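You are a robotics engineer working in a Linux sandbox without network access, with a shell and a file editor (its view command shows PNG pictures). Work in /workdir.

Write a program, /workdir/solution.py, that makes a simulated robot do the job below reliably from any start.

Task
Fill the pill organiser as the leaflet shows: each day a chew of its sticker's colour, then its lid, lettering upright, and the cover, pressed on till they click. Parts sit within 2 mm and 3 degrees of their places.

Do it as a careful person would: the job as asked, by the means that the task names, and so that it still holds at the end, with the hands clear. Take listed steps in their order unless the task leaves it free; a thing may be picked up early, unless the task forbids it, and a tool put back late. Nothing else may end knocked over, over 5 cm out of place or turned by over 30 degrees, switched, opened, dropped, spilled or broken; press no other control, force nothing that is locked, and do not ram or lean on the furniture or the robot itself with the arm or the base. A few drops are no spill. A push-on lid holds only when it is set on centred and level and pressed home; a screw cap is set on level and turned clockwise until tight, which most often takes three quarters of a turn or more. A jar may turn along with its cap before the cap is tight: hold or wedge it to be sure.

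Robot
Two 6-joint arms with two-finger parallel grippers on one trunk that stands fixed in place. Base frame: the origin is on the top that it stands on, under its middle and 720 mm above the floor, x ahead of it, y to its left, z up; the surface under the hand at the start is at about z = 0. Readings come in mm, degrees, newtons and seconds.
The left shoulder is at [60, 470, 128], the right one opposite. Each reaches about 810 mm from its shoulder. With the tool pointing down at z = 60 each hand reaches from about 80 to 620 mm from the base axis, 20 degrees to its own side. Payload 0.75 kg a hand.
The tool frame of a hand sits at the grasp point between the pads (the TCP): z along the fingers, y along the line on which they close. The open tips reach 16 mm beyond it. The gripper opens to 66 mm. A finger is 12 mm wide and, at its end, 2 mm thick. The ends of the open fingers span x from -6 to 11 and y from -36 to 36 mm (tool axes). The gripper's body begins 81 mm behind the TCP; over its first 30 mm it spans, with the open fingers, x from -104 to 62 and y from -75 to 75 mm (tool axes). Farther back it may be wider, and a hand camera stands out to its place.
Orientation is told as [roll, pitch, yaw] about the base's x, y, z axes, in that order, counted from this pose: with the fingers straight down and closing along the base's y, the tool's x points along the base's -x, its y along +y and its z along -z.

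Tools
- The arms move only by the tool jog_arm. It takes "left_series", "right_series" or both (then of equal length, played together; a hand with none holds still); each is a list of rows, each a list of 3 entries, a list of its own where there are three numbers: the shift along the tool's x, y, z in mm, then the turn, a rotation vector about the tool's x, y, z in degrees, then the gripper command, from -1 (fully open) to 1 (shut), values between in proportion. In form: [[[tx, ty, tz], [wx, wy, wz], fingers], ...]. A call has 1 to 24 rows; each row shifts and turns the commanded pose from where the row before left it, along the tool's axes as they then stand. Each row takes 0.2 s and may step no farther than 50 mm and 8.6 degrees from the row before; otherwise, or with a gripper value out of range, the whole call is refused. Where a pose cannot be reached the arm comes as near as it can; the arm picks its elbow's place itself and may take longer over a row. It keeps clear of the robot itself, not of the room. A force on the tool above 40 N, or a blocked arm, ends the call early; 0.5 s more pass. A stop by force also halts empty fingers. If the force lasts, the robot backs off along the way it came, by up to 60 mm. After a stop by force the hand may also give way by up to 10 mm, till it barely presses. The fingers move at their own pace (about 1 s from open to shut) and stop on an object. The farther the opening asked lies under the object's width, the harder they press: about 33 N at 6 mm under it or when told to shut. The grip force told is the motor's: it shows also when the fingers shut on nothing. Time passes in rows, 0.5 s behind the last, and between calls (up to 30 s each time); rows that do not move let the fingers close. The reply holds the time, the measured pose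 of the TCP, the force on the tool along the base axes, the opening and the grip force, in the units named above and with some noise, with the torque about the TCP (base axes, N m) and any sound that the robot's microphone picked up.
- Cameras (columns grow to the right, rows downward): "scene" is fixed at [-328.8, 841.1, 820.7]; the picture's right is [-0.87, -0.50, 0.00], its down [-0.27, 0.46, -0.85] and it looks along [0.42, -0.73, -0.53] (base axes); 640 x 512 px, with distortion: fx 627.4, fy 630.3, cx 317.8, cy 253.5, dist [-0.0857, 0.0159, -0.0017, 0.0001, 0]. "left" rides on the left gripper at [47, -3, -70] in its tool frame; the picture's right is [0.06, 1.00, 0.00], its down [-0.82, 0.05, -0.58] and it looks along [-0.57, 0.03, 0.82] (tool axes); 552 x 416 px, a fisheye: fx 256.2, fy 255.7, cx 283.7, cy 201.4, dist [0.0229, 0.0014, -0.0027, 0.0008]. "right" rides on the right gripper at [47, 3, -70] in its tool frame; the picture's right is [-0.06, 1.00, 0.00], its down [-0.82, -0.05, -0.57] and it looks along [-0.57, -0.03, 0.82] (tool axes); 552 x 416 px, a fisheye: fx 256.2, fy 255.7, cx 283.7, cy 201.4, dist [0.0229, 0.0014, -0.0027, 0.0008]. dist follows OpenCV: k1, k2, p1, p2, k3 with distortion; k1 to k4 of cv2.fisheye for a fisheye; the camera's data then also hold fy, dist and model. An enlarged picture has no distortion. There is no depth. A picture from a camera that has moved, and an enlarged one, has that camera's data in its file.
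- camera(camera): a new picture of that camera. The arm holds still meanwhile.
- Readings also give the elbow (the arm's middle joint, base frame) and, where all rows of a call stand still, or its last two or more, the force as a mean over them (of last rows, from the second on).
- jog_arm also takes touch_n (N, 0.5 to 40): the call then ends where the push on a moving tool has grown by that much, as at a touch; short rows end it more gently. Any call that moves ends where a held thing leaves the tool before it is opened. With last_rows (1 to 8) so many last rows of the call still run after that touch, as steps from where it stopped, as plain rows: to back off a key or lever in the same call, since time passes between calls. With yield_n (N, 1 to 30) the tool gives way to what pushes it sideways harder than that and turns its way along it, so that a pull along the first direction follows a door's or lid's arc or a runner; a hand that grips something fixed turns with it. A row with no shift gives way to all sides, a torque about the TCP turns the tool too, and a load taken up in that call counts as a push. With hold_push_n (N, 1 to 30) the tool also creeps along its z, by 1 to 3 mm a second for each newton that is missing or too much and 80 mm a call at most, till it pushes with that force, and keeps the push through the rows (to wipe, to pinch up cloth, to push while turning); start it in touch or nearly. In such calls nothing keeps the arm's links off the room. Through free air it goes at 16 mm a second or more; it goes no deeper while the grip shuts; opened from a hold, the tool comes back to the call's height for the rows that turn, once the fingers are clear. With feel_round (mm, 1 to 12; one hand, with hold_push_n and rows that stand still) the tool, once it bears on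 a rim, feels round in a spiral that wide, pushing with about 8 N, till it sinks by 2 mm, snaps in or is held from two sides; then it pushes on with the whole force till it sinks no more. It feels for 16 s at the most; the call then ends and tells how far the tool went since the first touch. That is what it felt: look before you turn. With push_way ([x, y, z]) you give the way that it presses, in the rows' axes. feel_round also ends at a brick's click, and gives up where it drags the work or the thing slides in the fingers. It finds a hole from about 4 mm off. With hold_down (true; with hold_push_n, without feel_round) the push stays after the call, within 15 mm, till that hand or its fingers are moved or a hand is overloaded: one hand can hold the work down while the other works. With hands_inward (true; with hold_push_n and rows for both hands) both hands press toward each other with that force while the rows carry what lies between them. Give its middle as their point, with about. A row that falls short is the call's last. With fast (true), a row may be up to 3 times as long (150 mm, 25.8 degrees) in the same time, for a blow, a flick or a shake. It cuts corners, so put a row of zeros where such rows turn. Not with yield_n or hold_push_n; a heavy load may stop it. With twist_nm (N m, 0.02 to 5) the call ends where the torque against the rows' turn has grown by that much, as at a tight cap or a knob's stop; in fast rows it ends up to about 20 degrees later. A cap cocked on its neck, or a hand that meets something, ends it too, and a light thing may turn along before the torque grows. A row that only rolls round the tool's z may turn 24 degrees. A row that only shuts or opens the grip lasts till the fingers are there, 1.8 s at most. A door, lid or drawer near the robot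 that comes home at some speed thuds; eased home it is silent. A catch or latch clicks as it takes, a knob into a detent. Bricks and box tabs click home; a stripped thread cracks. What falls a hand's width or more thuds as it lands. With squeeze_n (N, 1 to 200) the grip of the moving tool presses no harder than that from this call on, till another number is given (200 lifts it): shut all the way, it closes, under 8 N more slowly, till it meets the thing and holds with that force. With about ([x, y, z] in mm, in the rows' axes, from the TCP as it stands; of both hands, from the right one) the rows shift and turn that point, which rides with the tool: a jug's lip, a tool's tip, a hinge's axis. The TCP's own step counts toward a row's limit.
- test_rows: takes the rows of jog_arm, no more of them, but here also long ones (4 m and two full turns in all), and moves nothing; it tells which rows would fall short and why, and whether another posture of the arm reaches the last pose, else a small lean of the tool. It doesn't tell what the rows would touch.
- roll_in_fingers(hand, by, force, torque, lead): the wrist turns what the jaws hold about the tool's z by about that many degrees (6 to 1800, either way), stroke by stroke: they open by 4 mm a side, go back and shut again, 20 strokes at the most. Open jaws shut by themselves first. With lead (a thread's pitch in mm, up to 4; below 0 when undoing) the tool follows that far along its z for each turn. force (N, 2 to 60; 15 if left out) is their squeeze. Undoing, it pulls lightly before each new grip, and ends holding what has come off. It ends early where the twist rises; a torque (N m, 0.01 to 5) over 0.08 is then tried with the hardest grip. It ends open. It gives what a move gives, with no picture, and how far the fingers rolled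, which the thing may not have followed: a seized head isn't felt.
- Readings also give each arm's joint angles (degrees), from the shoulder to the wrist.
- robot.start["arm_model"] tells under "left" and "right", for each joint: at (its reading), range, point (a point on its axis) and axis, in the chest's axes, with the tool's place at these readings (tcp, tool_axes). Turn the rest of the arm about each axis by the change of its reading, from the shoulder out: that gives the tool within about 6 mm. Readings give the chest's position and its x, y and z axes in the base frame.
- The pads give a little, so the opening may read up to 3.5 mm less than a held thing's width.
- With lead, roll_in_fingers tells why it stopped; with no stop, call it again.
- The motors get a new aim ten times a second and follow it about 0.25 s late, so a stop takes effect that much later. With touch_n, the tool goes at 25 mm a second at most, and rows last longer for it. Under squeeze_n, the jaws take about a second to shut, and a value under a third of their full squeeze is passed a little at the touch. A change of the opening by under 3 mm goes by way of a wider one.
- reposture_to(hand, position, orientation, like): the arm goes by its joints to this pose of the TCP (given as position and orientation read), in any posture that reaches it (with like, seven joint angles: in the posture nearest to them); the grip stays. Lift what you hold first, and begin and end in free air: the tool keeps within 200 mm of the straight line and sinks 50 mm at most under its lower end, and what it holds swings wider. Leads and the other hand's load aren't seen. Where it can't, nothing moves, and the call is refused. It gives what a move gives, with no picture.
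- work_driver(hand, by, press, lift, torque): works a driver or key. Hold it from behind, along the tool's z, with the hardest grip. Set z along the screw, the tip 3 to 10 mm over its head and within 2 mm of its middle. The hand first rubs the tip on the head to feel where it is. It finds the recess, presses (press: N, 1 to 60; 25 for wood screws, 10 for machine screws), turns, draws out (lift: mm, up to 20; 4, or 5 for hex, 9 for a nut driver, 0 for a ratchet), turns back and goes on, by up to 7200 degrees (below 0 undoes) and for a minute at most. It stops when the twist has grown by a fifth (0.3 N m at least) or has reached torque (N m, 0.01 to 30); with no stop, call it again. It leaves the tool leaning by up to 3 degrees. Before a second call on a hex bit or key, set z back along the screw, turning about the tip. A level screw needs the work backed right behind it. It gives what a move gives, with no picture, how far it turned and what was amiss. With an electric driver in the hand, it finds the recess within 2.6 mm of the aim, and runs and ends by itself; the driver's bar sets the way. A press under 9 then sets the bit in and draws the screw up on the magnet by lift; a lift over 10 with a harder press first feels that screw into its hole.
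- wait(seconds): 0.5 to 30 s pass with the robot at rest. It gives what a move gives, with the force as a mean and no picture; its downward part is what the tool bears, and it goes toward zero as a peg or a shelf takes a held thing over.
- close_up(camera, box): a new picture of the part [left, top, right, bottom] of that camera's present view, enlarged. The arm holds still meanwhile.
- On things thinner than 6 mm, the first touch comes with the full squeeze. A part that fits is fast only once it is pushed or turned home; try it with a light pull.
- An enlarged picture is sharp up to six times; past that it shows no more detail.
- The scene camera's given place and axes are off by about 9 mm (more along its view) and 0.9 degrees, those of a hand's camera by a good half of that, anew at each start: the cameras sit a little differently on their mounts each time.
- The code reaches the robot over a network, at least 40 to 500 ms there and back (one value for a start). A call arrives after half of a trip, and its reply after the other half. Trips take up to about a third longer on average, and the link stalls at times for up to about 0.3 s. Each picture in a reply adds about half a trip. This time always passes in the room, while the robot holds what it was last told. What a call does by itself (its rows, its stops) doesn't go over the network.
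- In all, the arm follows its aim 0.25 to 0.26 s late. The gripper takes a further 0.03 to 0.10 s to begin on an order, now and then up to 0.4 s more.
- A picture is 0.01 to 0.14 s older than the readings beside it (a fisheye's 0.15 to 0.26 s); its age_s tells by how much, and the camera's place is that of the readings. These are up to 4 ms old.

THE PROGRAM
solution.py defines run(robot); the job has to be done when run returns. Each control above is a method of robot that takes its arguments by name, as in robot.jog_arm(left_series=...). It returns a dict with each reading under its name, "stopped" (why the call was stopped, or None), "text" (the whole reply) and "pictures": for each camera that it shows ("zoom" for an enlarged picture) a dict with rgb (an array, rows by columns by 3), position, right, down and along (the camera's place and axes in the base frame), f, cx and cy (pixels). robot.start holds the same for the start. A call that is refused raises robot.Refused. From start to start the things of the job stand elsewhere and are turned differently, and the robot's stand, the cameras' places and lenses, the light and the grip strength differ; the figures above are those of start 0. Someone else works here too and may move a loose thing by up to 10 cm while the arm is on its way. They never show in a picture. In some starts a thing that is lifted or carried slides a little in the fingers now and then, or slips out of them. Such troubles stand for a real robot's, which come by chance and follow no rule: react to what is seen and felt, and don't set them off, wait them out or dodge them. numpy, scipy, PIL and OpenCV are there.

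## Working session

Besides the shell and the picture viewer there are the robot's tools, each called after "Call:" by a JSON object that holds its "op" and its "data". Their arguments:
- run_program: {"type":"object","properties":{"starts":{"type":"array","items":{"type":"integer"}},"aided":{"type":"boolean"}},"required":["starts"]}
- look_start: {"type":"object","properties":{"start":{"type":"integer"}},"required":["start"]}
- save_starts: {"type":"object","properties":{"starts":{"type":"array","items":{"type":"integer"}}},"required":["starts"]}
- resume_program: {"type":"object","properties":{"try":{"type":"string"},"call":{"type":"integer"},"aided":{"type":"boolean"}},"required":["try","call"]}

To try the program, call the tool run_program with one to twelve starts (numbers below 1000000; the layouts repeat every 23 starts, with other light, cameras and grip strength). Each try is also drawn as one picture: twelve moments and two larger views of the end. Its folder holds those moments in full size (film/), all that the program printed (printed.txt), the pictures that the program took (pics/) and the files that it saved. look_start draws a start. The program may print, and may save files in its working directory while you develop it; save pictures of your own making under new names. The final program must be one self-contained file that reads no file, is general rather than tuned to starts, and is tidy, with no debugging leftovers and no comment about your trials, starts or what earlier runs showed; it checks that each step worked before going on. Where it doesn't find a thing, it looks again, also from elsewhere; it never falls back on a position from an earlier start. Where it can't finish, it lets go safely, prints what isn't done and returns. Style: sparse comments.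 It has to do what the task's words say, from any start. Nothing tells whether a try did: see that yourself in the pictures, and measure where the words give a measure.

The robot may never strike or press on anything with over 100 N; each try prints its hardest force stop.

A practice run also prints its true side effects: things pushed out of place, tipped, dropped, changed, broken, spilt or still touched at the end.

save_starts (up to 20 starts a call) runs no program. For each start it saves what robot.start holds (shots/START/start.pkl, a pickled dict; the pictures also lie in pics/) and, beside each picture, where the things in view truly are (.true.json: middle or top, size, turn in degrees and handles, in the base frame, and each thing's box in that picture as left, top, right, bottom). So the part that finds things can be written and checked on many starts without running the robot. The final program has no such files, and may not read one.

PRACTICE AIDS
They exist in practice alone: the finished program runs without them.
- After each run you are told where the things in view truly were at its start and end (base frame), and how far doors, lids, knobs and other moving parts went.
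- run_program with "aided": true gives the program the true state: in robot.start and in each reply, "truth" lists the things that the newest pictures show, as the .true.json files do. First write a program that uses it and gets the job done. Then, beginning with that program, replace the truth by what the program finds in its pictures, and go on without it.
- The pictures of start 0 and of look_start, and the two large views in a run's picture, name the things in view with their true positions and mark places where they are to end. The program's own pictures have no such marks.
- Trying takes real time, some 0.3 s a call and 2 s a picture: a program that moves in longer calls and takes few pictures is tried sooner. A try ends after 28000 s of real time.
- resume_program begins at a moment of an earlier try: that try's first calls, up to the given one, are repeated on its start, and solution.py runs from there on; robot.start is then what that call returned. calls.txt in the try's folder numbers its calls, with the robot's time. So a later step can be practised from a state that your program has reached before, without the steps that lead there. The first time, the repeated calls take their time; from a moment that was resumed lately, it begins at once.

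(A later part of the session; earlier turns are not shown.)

```bash
cd /workdir && for s in 50 56 54 53 57 58; do echo == $s; awk '/PLAN clear/{p=1} p; /COVER OK/{exit}' runs/041_start$s/trace.txt | grep -v "  org True\|fingers\|settle\|OVERV\|PRESS" | cut -c1-170; done
```

```text
== 50
[89] PLAN clear cover right (np.False_, 0) [436.  -68.  -83.7] -> [335.8 -89.1  23.  -89.7]
[93]   measure clear cover 0.81 296 [-2.1  3.5  0.4 -0.1  0.6  0. ]
[93]   measure clear cover 0.81 297 [-2.6 -0.5  0.4 -0.1  0.6  0. ]
[93] COVER THERE True [439.3 -65.5   0.4   0.    0.  -83.6] err [-1.5  1.8] z 0.4
[96]   measure clear cover 0.89 262 [-0.1  0.8 -2.7 -0.6  0.8  0.1]
[96]   LOW err [-0.7  1.9] z -2.3 [27, 33, 33, 52, 91, 88, 88, 19, 25]
[98]   measure clear cover 0.77 222 [0.  0.2 0.8 0.  0.3 0.1]
[98] PRINT Trying again: the clear cover is not where it was
[101] PLAN clear cover right (np.False_, 0) [440.1 -65.4 -83.6] -> [335.9 -88.9  23.  -89.7]
[106]   measure clear cover 0.84 354 [ 1.2 -0.2  1.2  0.   0.1  0. ]
[106]   measure clear cover 0.83 350 [ 2.7 -0.2 -1.   0.   0.2  0.1]
[106] COVER THERE True [440.  -66.6  -1.    0.    0.  -83.5] err [-0.8  0.5] z -1.0
[109]   measure clear cover 0.96 286 [ 0.   0.1 -0.3  0.1  0.1 -0.1]
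[109]   LOW err [-0.7  0.5] z -1.4 [25, 5, 100, 100, 100, 69, 55, 22, 55]
[111]   measure clear cover 0.89 258 [ 0.  -0.3  0.1  0.   0.2 -0.1]
[111]   LOW err [-1.   0.5] z -1.3 [33, 47, 58, 83, 97, 44, 61, 69, 16]
[118]   grip clear cover 54.6 [-0.   0.   0.2  0.  -0.4  0. ]
[120]   measure clear cover 0.77 209 [-0.  -0.5  0.6  0.2  0.2 -0.1]
[122]   on seat [ 0.  -0.8 38.7  0.8  0.6  0.2]
[124]   on seat [-0.4  0.9 28.4  0.5  0.3  0. ]
[141]   HOOKED [ 2.3 -1.9  4.6 -0.   0.2  0.2] [([329.0, -92.0, 41.0], 1), ([318.0, -91.0, 20.0], 0)] [-0.1, 2.8, 3.3]
[143]   EVENT snap stopped in row 3 (right hand): it sank and bears again, or is held from two sides; the commanded pose is now the measured one
[143]   SNAP True clear cover [ 1.4  0.3 -1.3  0.5 -1.6  0.3]
[143] COVER OK
== 56
[93] PLAN clear cover right (np.False_, -8) [432.  -36.  -93.2] -> [281.2 -43.3  23.  -90.2]
[97]   measure clear cover 0.94 398 [ 2.4  1.8 -0.2  0.2  0.9  0.8]
[97]   measure clear cover 0.95 400 [ 6.4  2.  -0.2  0.2  0.9  0.8]
[97] COVER THERE True [433.7 -38.5  -0.2  -0.   -0.  -92.4] err [ 0.5 -1.6] z -0.2
[101]   measure clear cover 0.83 234 [-0.1  0.2 -0.4  0.1  1.6  0.1]
[101]   LOW err [ 0.7 -1.5] z -0.6 [8, 8, 100, 100, 100, 33, 36, 2, 2]
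[103]   measure clear cover 0.88 247 [ 0.  -0.2 -0.   0.  -0.2  0.3]
[103]   LOW err [ 0.4 -1.5] z -0.6 [11, 0, 36, 100, 80, 16, 61, 100, 38]
[111]   grip clear cover 54.5 [ 0.7 -0.   0.2 -0.  -1.3 -0. ]
[113]   measure clear cover 0.82 216 [ 0.   0.   0.8 -0.3 -0.3  0.2]
[115]   on seat [-2.1 -0.9 40.3  1.   0.6  0.3]
[117]   on seat [ 0.4  1.7 27.1  0.1  0.1 -0.4]
[125]   HOOKED [-0.3  0.4  4.   0.2  0.3 -0.1] [([282.0, -38.0, 40.0], 2), ([269.0, -39.0, 20.0], 0)] [0.1, 0.9, 4.1]
[127]   EVENT snap stopped in row 3 (right hand): it sank and bears again, or is held from two sides; the commanded pose is now the measured one
[127]   SNAP True clear cover [ 0.8 -0.4 -0.8 -0.8  0.5 -0.2]
[127] COVER OK
== 54
[98] PLAN clear cover left (np.False_, 22) [464.   -8.  -78.3] -> [328.3 -41.5  23.  -90.3]
[103]   measure clear cover 0.92 388 [-5.3  4.1 -2.6 -0.4 -0.1 -1.7]
[103]   measure clear cover 0.91 384 [-6.  -0.1 -2.6 -0.4 -0.   1.3]
[103] COVER THERE True [467.   -2.   -2.6   0.    0.  -80. ] err [0.5 0.3] z -2.6
[106]   measure clear cover 0.96 320 [-0.1  0.2 -1.2  0.2  0.2  0.1]
[106]   LOW err [0.6 0.5] z -3.8 [22, 22, 27, 44, 100, 2, 2, 5, 38]
[108]   measure clear cover 0.88 266 [ 0.  -0.2  0.6 -0.1 -0.   0.1]
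[108] PRINT Trying again: the clear cover is not where it was
[111] PLAN clear cover left (np.False_, -22) [467.1  -1.8 -79.9] -> [328.2 -41.5  23.  -90.3]
[115]   measure clear cover 0.92 389 [-0.3 -0.   1.4 -0.1 -0.4 -0. ]
[115]   measure clear cover 0.91 384 [-6.6 -0.  -2.3 -0.1 -0.4  1.4]
[115] COVER THERE True [467.   -1.6  -2.4   0.    0.  -80. ] err [0.5 0.9] z -2.4
[119]   measure clear cover 0.93 251 [ 0.1  0.2 -0.5 -0.2 -0.4  0. ]
[119]   LOW err [0.7 0.8] z -2.8 [33, 66, 27, 22, 100, 63, 58, 44, 41]
[121]   measure clear cover 0.87 246 [ 0.  -0.4  0.6  0.1 -0.5  0. ]
[121]   LOW err [0.4 0.8] z -2.2 [16, 30, 8, 47, 58, 72, 41, 8, 36]
[134]   grip clear cover 54.8 [-2.7  0.  -3.2  0.   0.4  0. ]
[143]   grip clear cover 54.8 [-0.6  0.  -0.1  0.  -0.1  0. ]
[145]   measure clear cover 0.94 264 [ 0.   0.1  1.   0.  -0.3 -0.2]
[147]   on seat [ 2.4 -0.8 33.9 -0.2 -0.5 -0.3]
[149]   on seat [-3.   1.  28.5  0.9  1.1  0.7]
[154]   HOOKED [ 0.  -1.6  2.5 -0.  -0.2 -0.2] [([329.0, -38.0, 38.0], 1), ([317.0, -39.0, 20.0], 0)] [2.8, -7.8, 2.2]
[156]   EVENT snap stopped in row 3 (left hand): it sank and bears again, or is held from two sides; the commanded pose is now the measured one
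[156]   SNAP True clear cover [ 2.7  0.4 -0.3  0.4 -0.8 -0.1]
[156] COVER OK
== 53
[96] PLAN clear cover right (np.False_, 0) [ 412.  -200.   -93.2] -> [ 328.8 -191.2   23.   -90.2]
[100]   measure clear cover 0.73 306 [-10.4  -4.4  -0.7   0.    0.2   0.2]
[100]   measure clear cover 0.89 297 [ 0.9 -1.  -1.2 -0.  -0.1  0.1]
[100] COVER THERE True [ 408.1 -189.4   -0.7   -0.    -0.   -93. ] err [  5.3 103. ] z -0.7
[103]   measure clear cover 0.80 237 [-0.  -0.6 -1.2  0.1 -0.   0.2]
[103] PRINT Trying again: the clear cover is not where it was
[105] PLAN clear cover right (np.False_, 0) [ 408.1 -189.4  -93. ] -> [ 328.8 -191.1   23.   -90.2]
[110]   measure clear cover 0.68 287 [ 0.3 -0.4 -2.1 -0.1  0.2  0.5]
[110]   measure clear cover 0.90 280 [-0.1 -4.7 -3.4 -0.   0.2 -2.4]
[110] COVER THERE False [ 403.3 -287.8   -3.4   -0.    -0.   -92.6] err [0.8 4.6] z -3.4
[110] PLAN clear cover right (np.False_, 0) [ 403.3 -287.8  -92.6] -> [ 328.8 -191.2   23.   -90.2]
[115]   measure clear cover 0.94 395 [ 5.6  0.1  2.7  0.1  0.1 -0.4]
[115]   measure clear cover 0.94 395 [ 5.4 -0.5 -0.7  0.1  0.1  0.2]
[115] COVER THERE True [ 403.1 -293.4   -0.8   -0.    -0.   -93. ] err [ 0.6 -1. ] z -0.8
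[118]   measure clear cover 0.96 282 [-0.  -0.5 -1.6  0.2 -0.2  0. ]
[118]   LOW err [ 0. -1.] z -2.4 [52, 30, 97, 94, 97, 33, 52, 55, 63]
[120]   measure clear cover 0.90 267 [ 0.   0.1  1.3  0.2 -0.8  0.2]
[120]   LOW err [ 0.2 -1. ] z -1.1 [16, 25, 30, 33, 100, 44, 41, 63, 58]
[125]   grip clear cover 54.6 [0.6 0.  0.2 0.  0.2 0. ]
[127]   measure clear cover 0.89 246 [-0.  -0.3  0.9  0.2 -0.3  0.3]
[129]   on seat [ 1.7  1.6 34.6  0.2  0.   0.3]
[131]   on seat [ 0.5  0.7 27.   0.6  0.1 -0.3]
[137]   HOOKED [ 1.9  0.   3.6 -0.  -0.1  0.2] [([331.0, -190.0, 39.0], 2), ([319.0, -190.0, 20.0], 0)] [-0.4, -0.2, 5.0]
[139]   EVENT snap stopped in row 3 (right hand): it sank and bears again, or is held from two sides; the commanded pose is now the measured one
[139]   SNAP True clear cover [ 0.4 -1.3 -1.9  1.   0.2 -0.2]
[139] COVER OK
== 57
[96] PLAN clear cover right (np.False_, 0) [424.  -52.  -98.6] -> [333.7 -88.   23.  -89.5]
[100]   measure clear cover 0.83 350 [ 6.8 -0.2 -0.6 -0.1  0.2  2.4]
[100]   measure clear cover 0.83 350 [ 6.9 -0.2 -0.6 -0.2  0.2  2.3]
[100] COVER THERE True [422.8 -58.7  -0.6  -0.   -0.  -96.2] err [ 0.3 -0.5] z -0.6
[104]   measure clear cover 0.86 262 [-0.   0.8 -1.   0.1  0.8 -0.1]
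[104]   LOW err [ 1.1 -0.5] z -1.6 [27, 30, 50, 58, 91, 88, 86, 13, 11]
[106]   measure clear cover 0.82 241 [-0.  -0.3  0.8  0.1  0.5  0.2]
[106]   LOW err [ 0.8 -0.5] z -0.8 [47, 41, 55, 61, 47, 16, 19, 13, 50]
[110]   grip clear cover 54.3 [ 0.2 -0.   0.5 -0.  -0.2  0. ]
[112]   measure clear cover 0.79 211 [-0.  -0.2  0.1  0.3  0.3 -0.2]
[114]   on seat [ 1.2 -1.2 36.8  0.7  0.1  0. ]
[116]   on seat [-1.6  1.8 28.2 -0.  -0.   0.1]
[122]   HOOKED [ 0.8 -1.5  0.3 -0.1  0.1  0.1] [([330.0, -91.0, 38.0], 1), ([317.0, -91.0, 20.0], 0)] [3.8, 4.9, 3.4]
[124]   EVENT snap stopped in row 3 (right hand): it sank and bears again, or is held from two sides; the commanded pose is now the measured one
[124]   SNAP True clear cover [-0.3 -0.7 -1.5  0.1  0.2 -0. ]
[124] COVER OK
== 58
[95] PLAN clear cover right (np.False_, 0) [416.  -88.  -90.5] -> [327.4 -92.7  23.  -90.4]
[99]   measure clear cover 0.88 372 [-0.1  4.7 -1.  -0.   0.5 -0.6]
[99]   measure clear cover 0.88 373 [ 3.9  0.7 -1.  -0.   0.5 -0.6]
[99] COVER THERE True [420.7 -87.9  -1.   -0.   -0.  -91.1] err [ 0.4 -1.5] z -1.0
[102]   measure clear cover 0.94 283 [-0.2 -0.8 -0.6 -0.   0.6  0.3]
[102]   LOW err [-0.5 -1.3] z -1.6 [5, 2, 94, 97, 100, 55, 22, 8, 0]
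[104]   measure clear cover 0.83 248 [-0.  -0.   0.5  0.2 -0.2  0.2]
[104]   LOW err [-0.5 -1.3] z -1.0 [8, 13, 91, 97, 100, 5, 27, 25, 2]
[117]   grip clear cover 54.6 [ 0.3  0.   0.7  0.  -0.4  0. ]
[119]   measure clear cover 0.67 185 [ 0.  -0.4  0.8  0.2  0.5 -0.4]
[121]   on seat [ 0.1  0.8 39.8  0.6  0.7  0.1]
[123]   on seat [ 0.6  0.3 27.1  0.6  0.2 -0.2]
[130]   HOOKED [ 0.7  0.5  3.1  0.   0.2 -0.2] [([332.0, -88.0, 39.0], 2), ([319.0, -89.0, 20.0], 0)] [0.4, 1.6, 4.0]
[132]   EVENT snap stopped in row 3 (right hand): it sank and bears again, or is held from two sides; the commanded pose is now the measured one
[132]   SNAP True clear cover [ 1.7 -0.4 -1.1 -0.  -0.2 -0. ]
[132] COVER OK
```

```bash
cd /workdir; ls; wc -l src/*; cat src/10_geom.py src/20_shapes.py
```

```text
__pycache__
old
pics
runs
shots
solution.py
src
start0
tmp
   100 src/10_geom.py
   205 src/20_shapes.py
   183 src/30_eye.py
   229 src/35_find.py
   118 src/37_stray.py
   292 src/40_arm.py
    65 src/50_world.py
    68 src/55_table.py
   191 src/57_plan.py
   659 src/60_job.py
  2110 total
"""Fills the weekly pill organiser: a chew for each day, the seven lids, then the clear cover.

Lengths are in mm, angles in radians, poses are 4 x 4 matrices. Every part is found with the hand
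cameras and placed by comparing it with the organiser in one and the same picture.
"""
import collections
import contextlib
import itertools

import cv2
import numpy as np
from scipy import ndimage
from scipy.spatial.transform import Rotation

DEG = np.pi / 180
DOWN = np.diag([-1.0, 1.0, -1.0])
DAYS = ["Monday", "Tuesday", "Wednesday", "Thursday", "Friday", "Saturday", "Sunday"]


class Trouble(Exception):
    """A step did not work out."""


class Stop(Trouble):
    """The robot ended a move early."""


class Impasse(Exception):
    """The job cannot be taken further."""


# ---------------------------------------------------------------- poses

def turn(vector):
    return cv2.Rodrigues(np.array(vector, float))[0]


def pose(place=(0, 0, 0), axes=None):
    T = np.eye(4)
    T[:3, 3] = place
    if axes is not None:
        T[:3, :3] = axes
    return T


def flat(x, y, z=0.0, yaw=0.0):
    return pose((x, y, z), turn((0, 0, yaw)))


def inv(T):
    return pose(-T[:3, :3].T @ T[:3, 3], T[:3, :3].T)


def apply(T, points):
    return np.asarray(points, float) @ T[:3, :3].T + T[:3, 3]


def step(v):
    return pose(v[:3], turn(v[3:]))


def unstep(T):
    return np.r_[T[:3, 3], Rotation.from_matrix(T[:3, :3]).as_rotvec()]


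def raised(T, height):
    return pose((0, 0, height)) @ T


def heading(T):
    return np.arctan2(T[1, 0] - T[0, 1], T[0, 0] + T[1, 1])


def levelled(T):
    return flat(*T[:3, 3], heading(T))


def wrap(angle, period=2 * np.pi):
    return (angle + period / 2) % period - period / 2


def apart(a, b):
    """The level distance and the turn between two poses."""
    return np.linalg.norm((a - b)[:2, 3]), abs(wrap(heading(a) - heading(b)))


def unit(v):
    return v / (np.linalg.norm(v, axis=-1, keepdims=True) + 1e-12)


def square_up(axes):
    u, _, v = np.linalg.svd(np.array(axes, float).T)
    return u @ v


def spread(shift, angle):
    """Standard deviations of a pose, given in mm and degrees."""
    return np.r_[np.broadcast_to(shift, 3), np.broadcast_to(angle, 3) * DEG]


# ---------------------------------------------------------------- shapes
# An edge point is a row of: place (3), tangent (3), outward normal (3), sign of the outward step
# in brightness, weight, channel. A solid is six planes (outward normal, distance).

BRIGHT, TINT = 0, 1
TIP = np.array([4.2, 0.0, 16.0])
CELL_X, PITCH, FLOOR, RIM, SHOULDER = 12.0, 36.0, 9.0, 35.0, 23.0
CHEW_TOP, PLUG, LID_TOP, COVER_TOP = 14.0, 6.0, 15.0, 25.0
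BAR = (9.1, -20.7, -17.6, 15.4)


def cell_y(day):
    return (3 - day) * PITCH


def sticker(day):
    return np.array([-29.6, cell_y(day) - 11.5, 17.0])


def block(x0, x1, y0, y1, z0, z1):
    return np.c_[np.vstack([np.eye(3), -np.eye(3)]), [x1, y1, z1, -x0, -y0, -z0]][None]


def carried(T, solids, grow=0.0):
    normal = solids[..., :3] @ T[:3, :3].T
    return np.concatenate([normal, (solids[..., 3] + normal @ T[:3, 3] + grow)[..., None]], -1)


def hidden(points, eye, solids):
    found = np.zeros(len(points), bool)
    for solid in solids:
        way, room = (eye - points) @ solid[:, :3].T, solid[:, 3] - points @ solid[:, :3].T
        at = room / np.where(np.abs(way) < 1e-9, 1e-9, way)
        found |= np.where(way >= -1e-9, at, 1).min(1).clip(None, 1) > np.where(way < -1e-9, at, 0).max(1).clip(0)
    return found


def clearance(points, solids):
    """How far each point is outside the solids and above the table."""
    gaps = points[..., 2]
    for solid in solids:
        gaps = np.minimum(gaps, (points @ solid[:, :3].T - solid[:, 3]).max(-1))
    return gaps


def vertices(blocks, inset=0.0):
    return np.array([point for sides in blocks[..., 3] - inset for point in itertools.product(*zip(sides[:3], -sides[3:]))])


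def line(a, b, out, gap, trim=1.5):
    a, b = np.array(a, float), np.array(b, float)
    length = np.linalg.norm(b - a)
    along = (b - a) / length
    at = np.linspace(trim, length - trim, max(2, int(length / gap)))
    return np.c_[a + at[:, None] * along, np.tile(np.r_[along, out], (len(at), 1))]


def frame(x0, x1, y0, y1, z, gap, trim=1.5):
    return np.vstack([line((x0, y0, z), (x1, y0, z), (0, -1, 0), gap, trim),
                      line((x1, y0, z), (x1, y1, z), (1, 0, 0), gap, trim),
                      line((x0, y1, z), (x1, y1, z), (0, 1, 0), gap, trim),
                      line((x0, y0, z), (x0, y1, z), (-1, 0, 0), gap, trim)])


def tagged(edges, sign, weight=1.0, channel=BRIGHT):
    return np.c_[edges, np.tile([sign, weight, channel], (len(edges), 1))]


def facing_away(edges, eye):
    return edges[((eye - edges[:, :3]) * edges[:, 6:9]).sum(1) < 0]


def outline(half, z0, z1, radius, eye, gap):
    """The silhouette of a box with rounded edges, as seen from the eye."""
    core = np.r_[half, (z1 - z0) / 2] - radius
    middle = np.array([0, 0, (z0 + z1) / 2])
    found = [np.zeros((0, 9))]
    for k, a, b in itertools.product(range(3), (1, -1), (1, -1)):
        along, one, two = np.eye(3)[k], a * np.eye(3)[k - 1], b * np.eye(3)[k - 2]
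        corner = middle + (one + two) * core
        view = eye - corner
        view -= along * (view @ along)
        side, sine = unit(np.cross(along, view)), radius / np.linalg.norm(view)
        for way in (side, -side):
            out = way * np.sqrt(1 - sine ** 2) + unit(view) * sine
            if out @ one >= 0 and out @ two >= 0:
                at = corner + radius * out
                found.append(line(at - along * core, at + along * core, out, gap, 0.5))
    return np.vstack(found)


def finger_edges(gap):
    found = []
    for side in (1, -1):
        mirror, y = np.array([1, side, 1]), gap / 2 - 0.1
        for start, way, length, out in (((9.2, y + 1.7, 16), (0.2, 0.444, -1), 38, (1, 0, 0)),
                                        ((9.2, y, 16), (-1, 0, 0), 10, (0, -1, 0)),
                                        ((-0.8, y, 16), (-0.358, 0.1, -1), 48, (0, -1, 0))):
            a = np.array(start) * mirror
            found.append(line(a, a + length * np.array(way) * mirror, np.array(out) * mirror, 1.5))
    return tagged(np.vstack(found), 1)


def finger_solids(gap):
    y = gap / 2
    planes = np.array([(1, 0, 0.2, 12.4), (-1, 0, 0.358, 6.5), (0, 1, 0.444, y + 8.8),
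                       (0, -1, -0.1, -y - 1.6), (0, 0, 1, 16), (0, 0, -1, 40)])
    planes /= np.linalg.norm(planes[:, :3], axis=1)[:, None]
    one = np.vstack([planes[None], block(-28, 29, y + 5, y + 26, -85, -34)])
    return np.vstack([one, one * [1, -1, 1, 1]])


TIERS = ((-47, 47, 139, 15), (-16, 40, 132, SHOULDER), (-12, 36, 128, RIM))
ORGANISER = np.vstack([block(x0, x1, -y, y, 0, top) for x0, x1, y, top in TIERS])
# The same with its cells hollow.
WALLS = np.vstack([block(*plan, 0, top) for x0, x1, y, top in TIERS
                   for plan in ((x0, -8, -y, y), (32, x1, -y, y), (x0, x1, 124, y), (x0, x1, -y, -124))]
                  + [block(-8, 32, y - 2, y + 2, 0, RIM) for y in cell_y(np.arange(6) + 0.5)]
                  + [block(-8, 32, -124, 124, 0, FLOOR)])


def hand_points(opening):
    fingers = [(x, side * (opening / 2 + out), 16 - up) for side in (1, -1) for up in (0, 6, 11, 15, 28, 48)
               for x in (-0.8 - 0.358 * up, 4.2, 9.2 + 0.2 * up) for out in (0, 1.7 + 0.444 * up)]
    body = list(itertools.product((-104, -50, 10, 62), (-75, -25, 25, 75), (-81, -120)))
    return np.array(fingers + body + [(70, -20, -55), (70, 20, -55)])


def in_sight(edges, eye):
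    return edges[~hidden(edges[:, :3], eye, carried(np.eye(4), ORGANISER, -0.1))]


def strip_edges(eye):
    angle = np.arange(20) * np.pi / 10
    ring, strip = np.c_[np.cos(angle), np.sin(angle), 0 * angle], frame(-40, -16, -132, 132, 16, 3)
    found = [tagged(np.c_[sticker(day) + 4.72 * ring, np.cross([0, 0, 1], ring), ring], 1) for day in range(7)]
    return in_sight(np.vstack(found + [tagged(facing_away(strip[strip[:, 6] < 1], eye), -1, 0.5)]), eye)


def organiser_edges(eye):
    gap, shoulder = np.clip(eye[2] / 110, 1.2, 2.5), frame(-16, 40, -132, 132, SHOULDER, 3)
    found = [tagged(frame(-8, 32, cell_y(day) - 16, cell_y(day) + 16, RIM, gap), 1) for day in range(7)]
    found += [tagged(frame(-12, 36, -128, 128, RIM, gap), -1, 0.4),
              tagged(facing_away(shoulder[shoulder[:, 6] > -1], eye), -1, 0.5),
              tagged(facing_away(frame(-47, 47, -139, 139, 15, 4), eye), 1, 0.2)]
    return np.vstack([strip_edges(eye), in_sight(np.vstack(found), eye)])


def chew_edges(eye):
    rim = outline((9.07, 9.07), 0, CHEW_TOP, 2.0, eye, 0.6)
    edges = tagged(rim, -1, 1, TINT)
    edges[edges[:, 2] < 2, 10] = 0.4
    return edges


def lid_edges(eye):
    cap = outline((17, 24), PLUG, LID_TOP, 1.2, eye, 1.0)
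    near = frame(-16.4, 16.4, -23.4, 23.4, LID_TOP - 0.2, 1.0, 2.5)
    near = near[((eye - near[:, :3]) * near[:, 6:9]).sum(1) > 0]
    bar = frame(-BAR[0], BAR[0], BAR[1], BAR[2], BAR[3], 0.8, 0.6)
    return np.vstack([tagged(cap[cap[:, 2] > PLUG + 1.3], -1, 1, TINT), tagged(near, -1, 0.15), tagged(bar, 1, 0.8, TINT)])


def cover_edges(eye):
    edges = tagged(outline((132, 28), 0, COVER_TOP, 0.5, eye, 1.5), -1, 1, TINT)
    edges[edges[:, 2] < 2, 10] = 0.4
    return edges


def corners(half, top, margin=0.0):
    return np.array(list(itertools.product((-1, 1), (-1, 1), (0, 1)))) * [half[0] + margin, half[1] + margin, top]


def patch(x, y, z, count=9):
    return np.array(list(itertools.product(np.linspace(*x, count), np.linspace(*y, count), [z])))


class Kind:
    """A sort of part, standing on z = 0 of its frame. To seat it, the fingers close along its y."""

    def __init__(self, name, half, top, solid, edges, turns, hues, rest, depth, squeeze, lean):
        self.name, self.half, self.top, self.solid, self.edges = name, np.array(half), top, solid, edges
        self.turns, self.hues, self.rest, self.pivot = turns, hues, rest, np.array([0, 0, top - 2])
        self.depth, self.squeeze, self.lean = depth, squeeze, lean
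        self.middle, self.size = vertices(solid[:1]).mean(0), np.ptp(vertices(solid[:1]), axis=0)

    def alike(self, place):
        return [place @ flat(0, 0, 0, 2 * np.pi * k / self.turns) for k in range(self.turns)]

    def seat(self, day):
        return flat(CELL_X, cell_y(day), self.rest, -np.pi / 2)


CHEW = Kind("chew", (9, 9), CHEW_TOP, block(-9, 9, -9, 9, 0, CHEW_TOP), chew_edges, turns=4,
            hues={"pink": 340, "brown": 17, "green": 103},
            rest=FLOOR, depth=3.6, squeeze=5, lean=(0, 8))
LID = Kind("lid", (17, 24), LID_TOP,
           np.vstack([block(-17, 17, -24, 24, PLUG, LID_TOP), block(-15.6, 15.6, -19.6, 19.6, 0, PLUG)]),
           lid_edges, turns=1, hues=dict(zip(DAYS, (2, 25, 51, 126, 181, 222, 273))),
           rest=RIM - PLUG, depth=6.8, squeeze=25, lean=(-15, 22))
COVER = Kind("cover", (132, 28), COVER_TOP, block(-132, 132, -28, 28, 0, COVER_TOP), cover_edges, turns=1, hues={},
             rest=SHOULDER, depth=12, squeeze=30, lean=(-30, 30))
COVER_ENDS = np.vstack([patch((x, x), (-20, 20), COVER_TOP, 2) for x in (-140, 140)])
```

```bash
cd /workdir; cat src/30_eye.py
```

```text
# ---------------------------------------------------------------- pictures

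def sample(image, at):
    at = at.astype(np.float32)
    return cv2.remap(image, at[..., 0], at[..., 1], cv2.INTER_LINEAR, borderMode=cv2.BORDER_REPLICATE)


class Eye:
    """A picture with its lens, the camera's place and the solids that block its view."""

    def __init__(self, picture):
        self.rgb = cv2.GaussianBlur(picture["rgb"].astype(np.float32), (0, 0), 0.9)
        self.grey = self.rgb.mean(2)
        self.size = np.array(self.rgb.shape[1::-1])
        self.focal = np.array([picture["f"], picture.get("fy", picture["f"])])
        self.centre = np.array([picture["cx"], picture["cy"]]) - 0.5
        self.model, self.dist = picture.get("model"), picture.get("dist")
        self.place = pose(picture["position"], square_up([picture[k] for k in ("right", "down", "along")]))
        self.blockers = np.zeros((0, 6, 4))

    def project(self, X):
        k = self.dist
        if self.model == "fisheye":
            r = np.hypot(X[..., 0], X[..., 1]) + 1e-9
            t = np.arctan2(r, X[..., 2])
            t = t * (1 + k[0] * t ** 2 + k[1] * t ** 4 + k[2] * t ** 6 + k[3] * t ** 8)
            return X[..., :2] * (t / r)[..., None] * self.focal + self.centre
        a = X[..., :2] / np.maximum(X[..., 2:], 1e-3)
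        if self.model:
            r2 = np.minimum((a ** 2).sum(-1, keepdims=True), 1.5)
            a = a * (1 + k[0] * r2 + k[1] * r2 ** 2)
        return a * self.focal + self.centre

    def shows(self, X, margin=4):
        at = self.project(X)
        inside = (at > margin).all(-1) & (at < self.size - 1 - margin).all(-1)
        return inside & (X[..., 2] > 0.5 * np.linalg.norm(X, axis=-1))

    def colours(self, points):
        """The colours at these points of the room, and whether each is in view."""
        X = apply(inv(self.place), np.reshape(points, (-1, 3)))
        at = self.project(X)
        seen = self.shows(X)
        if self.model == "fisheye":
            seen &= np.hypot(*(at - self.centre).T) < 268
        seen[seen] = ~hidden(X[seen], np.zeros(3), self.blockers)
        shape = np.shape(points)[:-1]
        rgb = sample(self.rgb, at.reshape(-1, shape[-1], 2))
        return rgb.reshape(*shape, 3), seen.reshape(shape)

    def tint(self, colour, ground):
        """How far each pixel leans from the ground's hue toward the colour, whatever the shade."""
        ground = unit(np.asarray(ground, float))
        way = unit(colour - (colour @ ground) * ground)
        lean = self.rgb @ way / (np.linalg.norm(self.rgb, axis=2) + 12)
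        return (150 * lean / (unit(colour) @ way) + 40).clip(0, 255).astype(np.float32)

    def haze(self, inside, outside):
        """The mix of colours that best tells the one set of samples from the other."""
        inside, outside = np.log(inside + 10), np.log(outside + 10)
        step_in = np.median(inside, 0) - np.median(outside, 0)
        way = np.linalg.solve(np.cov(inside.T) + np.cov(outside.T) + 0.03 ** 2 * np.eye(3), step_in)
        level = (np.log(cv2.GaussianBlur(self.rgb, (0, 0), 0.8) + 10) - np.median(outside, 0)) @ way
        return (110 * level / (step_in @ way + 1e-9) + 60).clip(0, 255).astype(np.float32)


class Fit:
    """Moves a shape till its edges lie on those of a picture. Poses are in the camera's frame."""

    def __init__(self, eye, shape, guess, sigma, reach, pivot=(0, 0, 0), tint=None, blockers=None):
        self.eye, self.shape, self.pivot, self.tint = eye, shape, np.array(pivot, float), tint
        self.blockers = eye.blockers if blockers is None else blockers
        self.pose, self.info, self.share, self.count, self.score = guess, np.zeros((6, 6)), 0.0, 0, 0
        self.scale = eye.focal[0] / np.linalg.norm(apply(guess, pivot))
        prior, v, about = np.diag(1 / np.square(sigma)), np.zeros(6), pose(pivot)
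        first = int(np.clip(reach * self.scale, 4, 60))
        for stage, span in enumerate([first] + [s for s in (16, 8) if s < 0.7 * first] + [5, 3, 3]):
            edges, seen, normal, weight, shift = self.search(span, stage == 0)
            if (weight > 0).sum() < 8:
                return
            width = max(0.5, 0.15 * span)
            for k in range(6):
                miss, slope = self.misses(edges, seen, normal)
                odd = (miss - shift) / (2 * width) if k == 0 else miss / width
                w = weight / (1 + odd ** 2) ** 2
                self.info = (slope.T * w) @ slope
                v = v + np.linalg.solve(self.info + prior, slope.T @ (w * miss) - prior @ v)
                self.pose = guess @ about @ step(v) @ inv(about)
        self.edges, self.agree = edges, (weight > 0) & (np.abs(miss) < max(1.0, 0.25 * self.scale))
        self.count, self.share = int(self.agree.sum()), np.average(self.agree, weights=edges[:, 10])
        self.score = (self.agree - 0.4) @ edges[:, 10]

    def misses(self, edges, seen, normal):
        X = apply(self.pose, edges[:, :3])
        at = self.eye.project(X)
        pull = np.stack([((self.eye.project(X + 0.01 * axis) - at) * normal).sum(1) * 100
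                         for axis in self.pose[:3, :3].T], 1)
        return ((seen - at) * normal).sum(1), np.c_[pull, np.cross(edges[:, :3] - self.pivot, pull)]

    def search(self, span, coarse):
        eye, R = self.eye, self.pose[:3, :3]
        edges = self.shape(inv(self.pose)[:3, 3])
        X = apply(self.pose, edges[:, :3])
        keep = eye.shows(X) & ~hidden(X, np.zeros(3), self.blockers)
        edges, X = edges[keep], X[keep]
        if len(edges) < 8:
            return edges, None, None, np.zeros(0), None
        at = eye.project(X)
        along = unit(eye.project(X + 0.1 * edges[:, 3:6] @ R.T) - at)
        normal = along[:, ::-1] * [1, -1]
        normal *= np.sign(((eye.project(X + 0.1 * edges[:, 6:9] @ R.T) - at) * normal).sum(1) + 1e-12)[:, None]
        offsets = np.arange(-span - 1, span + 1.1, 0.5)
        across, tinted = at[:, None] + offsets[:, None] * normal[:, None], edges[:, 11] == TINT

        def profile(image):
            return np.mean([sample(image, across + a * along[:, None]) for a in (-1.5, 0, 1.5)], 0)

        level = np.where(tinted[:, None], profile(self.tint), profile(eye.grey)) if tinted.any() else profile(eye.grey)
        rise = (level[:, 3:-1] - level[:, 1:-3]) * edges[:, 9:10]
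        contrast = 4 * rise / (level[:, 4:] + level[:, :-4] + 20)
        if span <= 3 and tinted.any():
            # The tint tells which edge it is, but the step in plain colour tells better where it lies.
            rgb = profile(eye.rgb)[tinted]
            rise[tinted] = change = np.linalg.norm(rgb[:, 3:-1] - rgb[:, 1:-3], axis=2)
            contrast[tinted] = contrast[tinted].max(1, keepdims=True) * change / (change.max(1, keepdims=True) + 1e-6)
        score, offsets, rows = np.sqrt(contrast.clip(0, 0.4)), offsets[2:-2], np.arange(len(edges))
        shift, width = np.zeros(len(edges)), 0.7 * span
        if coarse:
            grid = np.stack(np.meshgrid(*[np.linspace(-span, span, min(2 * span + 1, 49))] * 2), -1).reshape(-1, 2)
            grid = grid[np.hypot(*grid.T) <= span]
            column = np.rint(2 * (grid @ normal.T + span)).astype(int).clip(0, len(offsets) - 1)
            votes = ndimage.gaussian_filter1d(score, 1.5 + 0.1 * span, axis=1)[rows, column] @ edges[:, 10]
            shift, width = normal @ grid[votes.argmax()], 2.5 + 0.15 * span
        peak = (rise[:, 1:-1] >= rise[:, :-2]) & (rise[:, 1:-1] > rise[:, 2:]) & (contrast[:, 1:-1] > 0.03)
        merit = peak * score[:, 1:-1] * np.exp(-0.5 * ((offsets[1:-1] - shift[:, None]) / width) ** 2)
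        best = merit.argmax(1) + 1
        a, b, c = (rise[rows, best + k] for k in (-1, 0, 1))
        found = offsets[best] + (0.25 * (a - c) / np.minimum(a - 2 * b + c, -1e-6)).clip(-0.5, 0.5)
        weight = (merit.max(1) > 0.02) * edges[:, 10] * (contrast[rows, best] / 0.15).clip(0, 1)
        return edges, at + found[:, None] * normal, normal, weight, shift


class Lettering:
    """The print on a part's top, kept from a clear view to find the part again where its outline is hidden."""

    def __init__(self, eye, kind, place):
        self.top, self.pitch, self.scale = kind.top, kind.half.min() / 36, 1.0
        self.grid = plan_grid((0, 0), np.round(0.68 * kind.half), self.pitch, kind.top)
        self.marks = self.read(eye, place, self.grid)
        # Light and blur differ between pictures, so any mix of these counts as the same print.
        x, y, marks = self.grid[..., 0], self.grid[..., 1], self.marks
        forms = [marks, cv2.GaussianBlur(marks, (0, 0), 1), cv2.GaussianBlur(marks, (0, 0), 2), marks ** 2]
        shades = [x ** 0, x, y, x * x, x * y, y * y]
        self.shades = np.linalg.qr(np.reshape(shades, (6, -1)).T)[0]
        self.forms = np.linalg.qr(np.reshape(shades + forms + [marks * x, marks * y], (12, -1)).T)[0]

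    def read(self, eye, place, grid):
        return sample(eye.rgb, eye.project(apply(place, grid * (self.scale, self.scale, 1)))).min(2)

    def match(self, eye, guess, sigma, reach):
        """The part's pose in the camera's frame, and how alike the print looks there."""
        wide = plan_grid((0, 0), self.grid[-1, -1, :2] + reach, self.pitch, self.top)
        about, starts = pose((0, 0, self.top)), []
        for yaw in np.arange(-2, 3) * sigma[5]:
            turned = flat(0, 0, 0, yaw)
            likeness = cv2.matchTemplate(self.read(eye, guess @ turned, wide), self.marks, cv2.TM_CCOEFF_NORMED)
            shift = wide[np.unravel_index(likeness.argmax(), likeness.shape)] - self.grid[0, 0]
            starts.append((likeness.max(), unstep(turned @ pose(shift))))
        v, prior = max(starts, key=lambda start: start[0])[1], np.diag(1 / np.square(sigma))

        def unlike(v):
            found = self.read(eye, guess @ about @ step(v) @ inv(about), self.grid).ravel()
            found = unit(found - self.shades @ (found @ self.shades))
            return found - self.forms @ (found @ self.forms)

        for _ in range(8):
            miss = unlike(v)
            slope = np.stack([(unlike(v + d) - unlike(v - d)) / (2 * d.max()) for d in np.diag(spread(0.1, 0.6))], 1)
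            weight = 150 / (miss @ miss + 0.005)
            v = v - np.linalg.solve(weight * slope.T @ slope + prior, weight * slope.T @ miss + prior @ v)
        return guess @ about @ step(v) @ inv(about), 1 - miss @ miss
```

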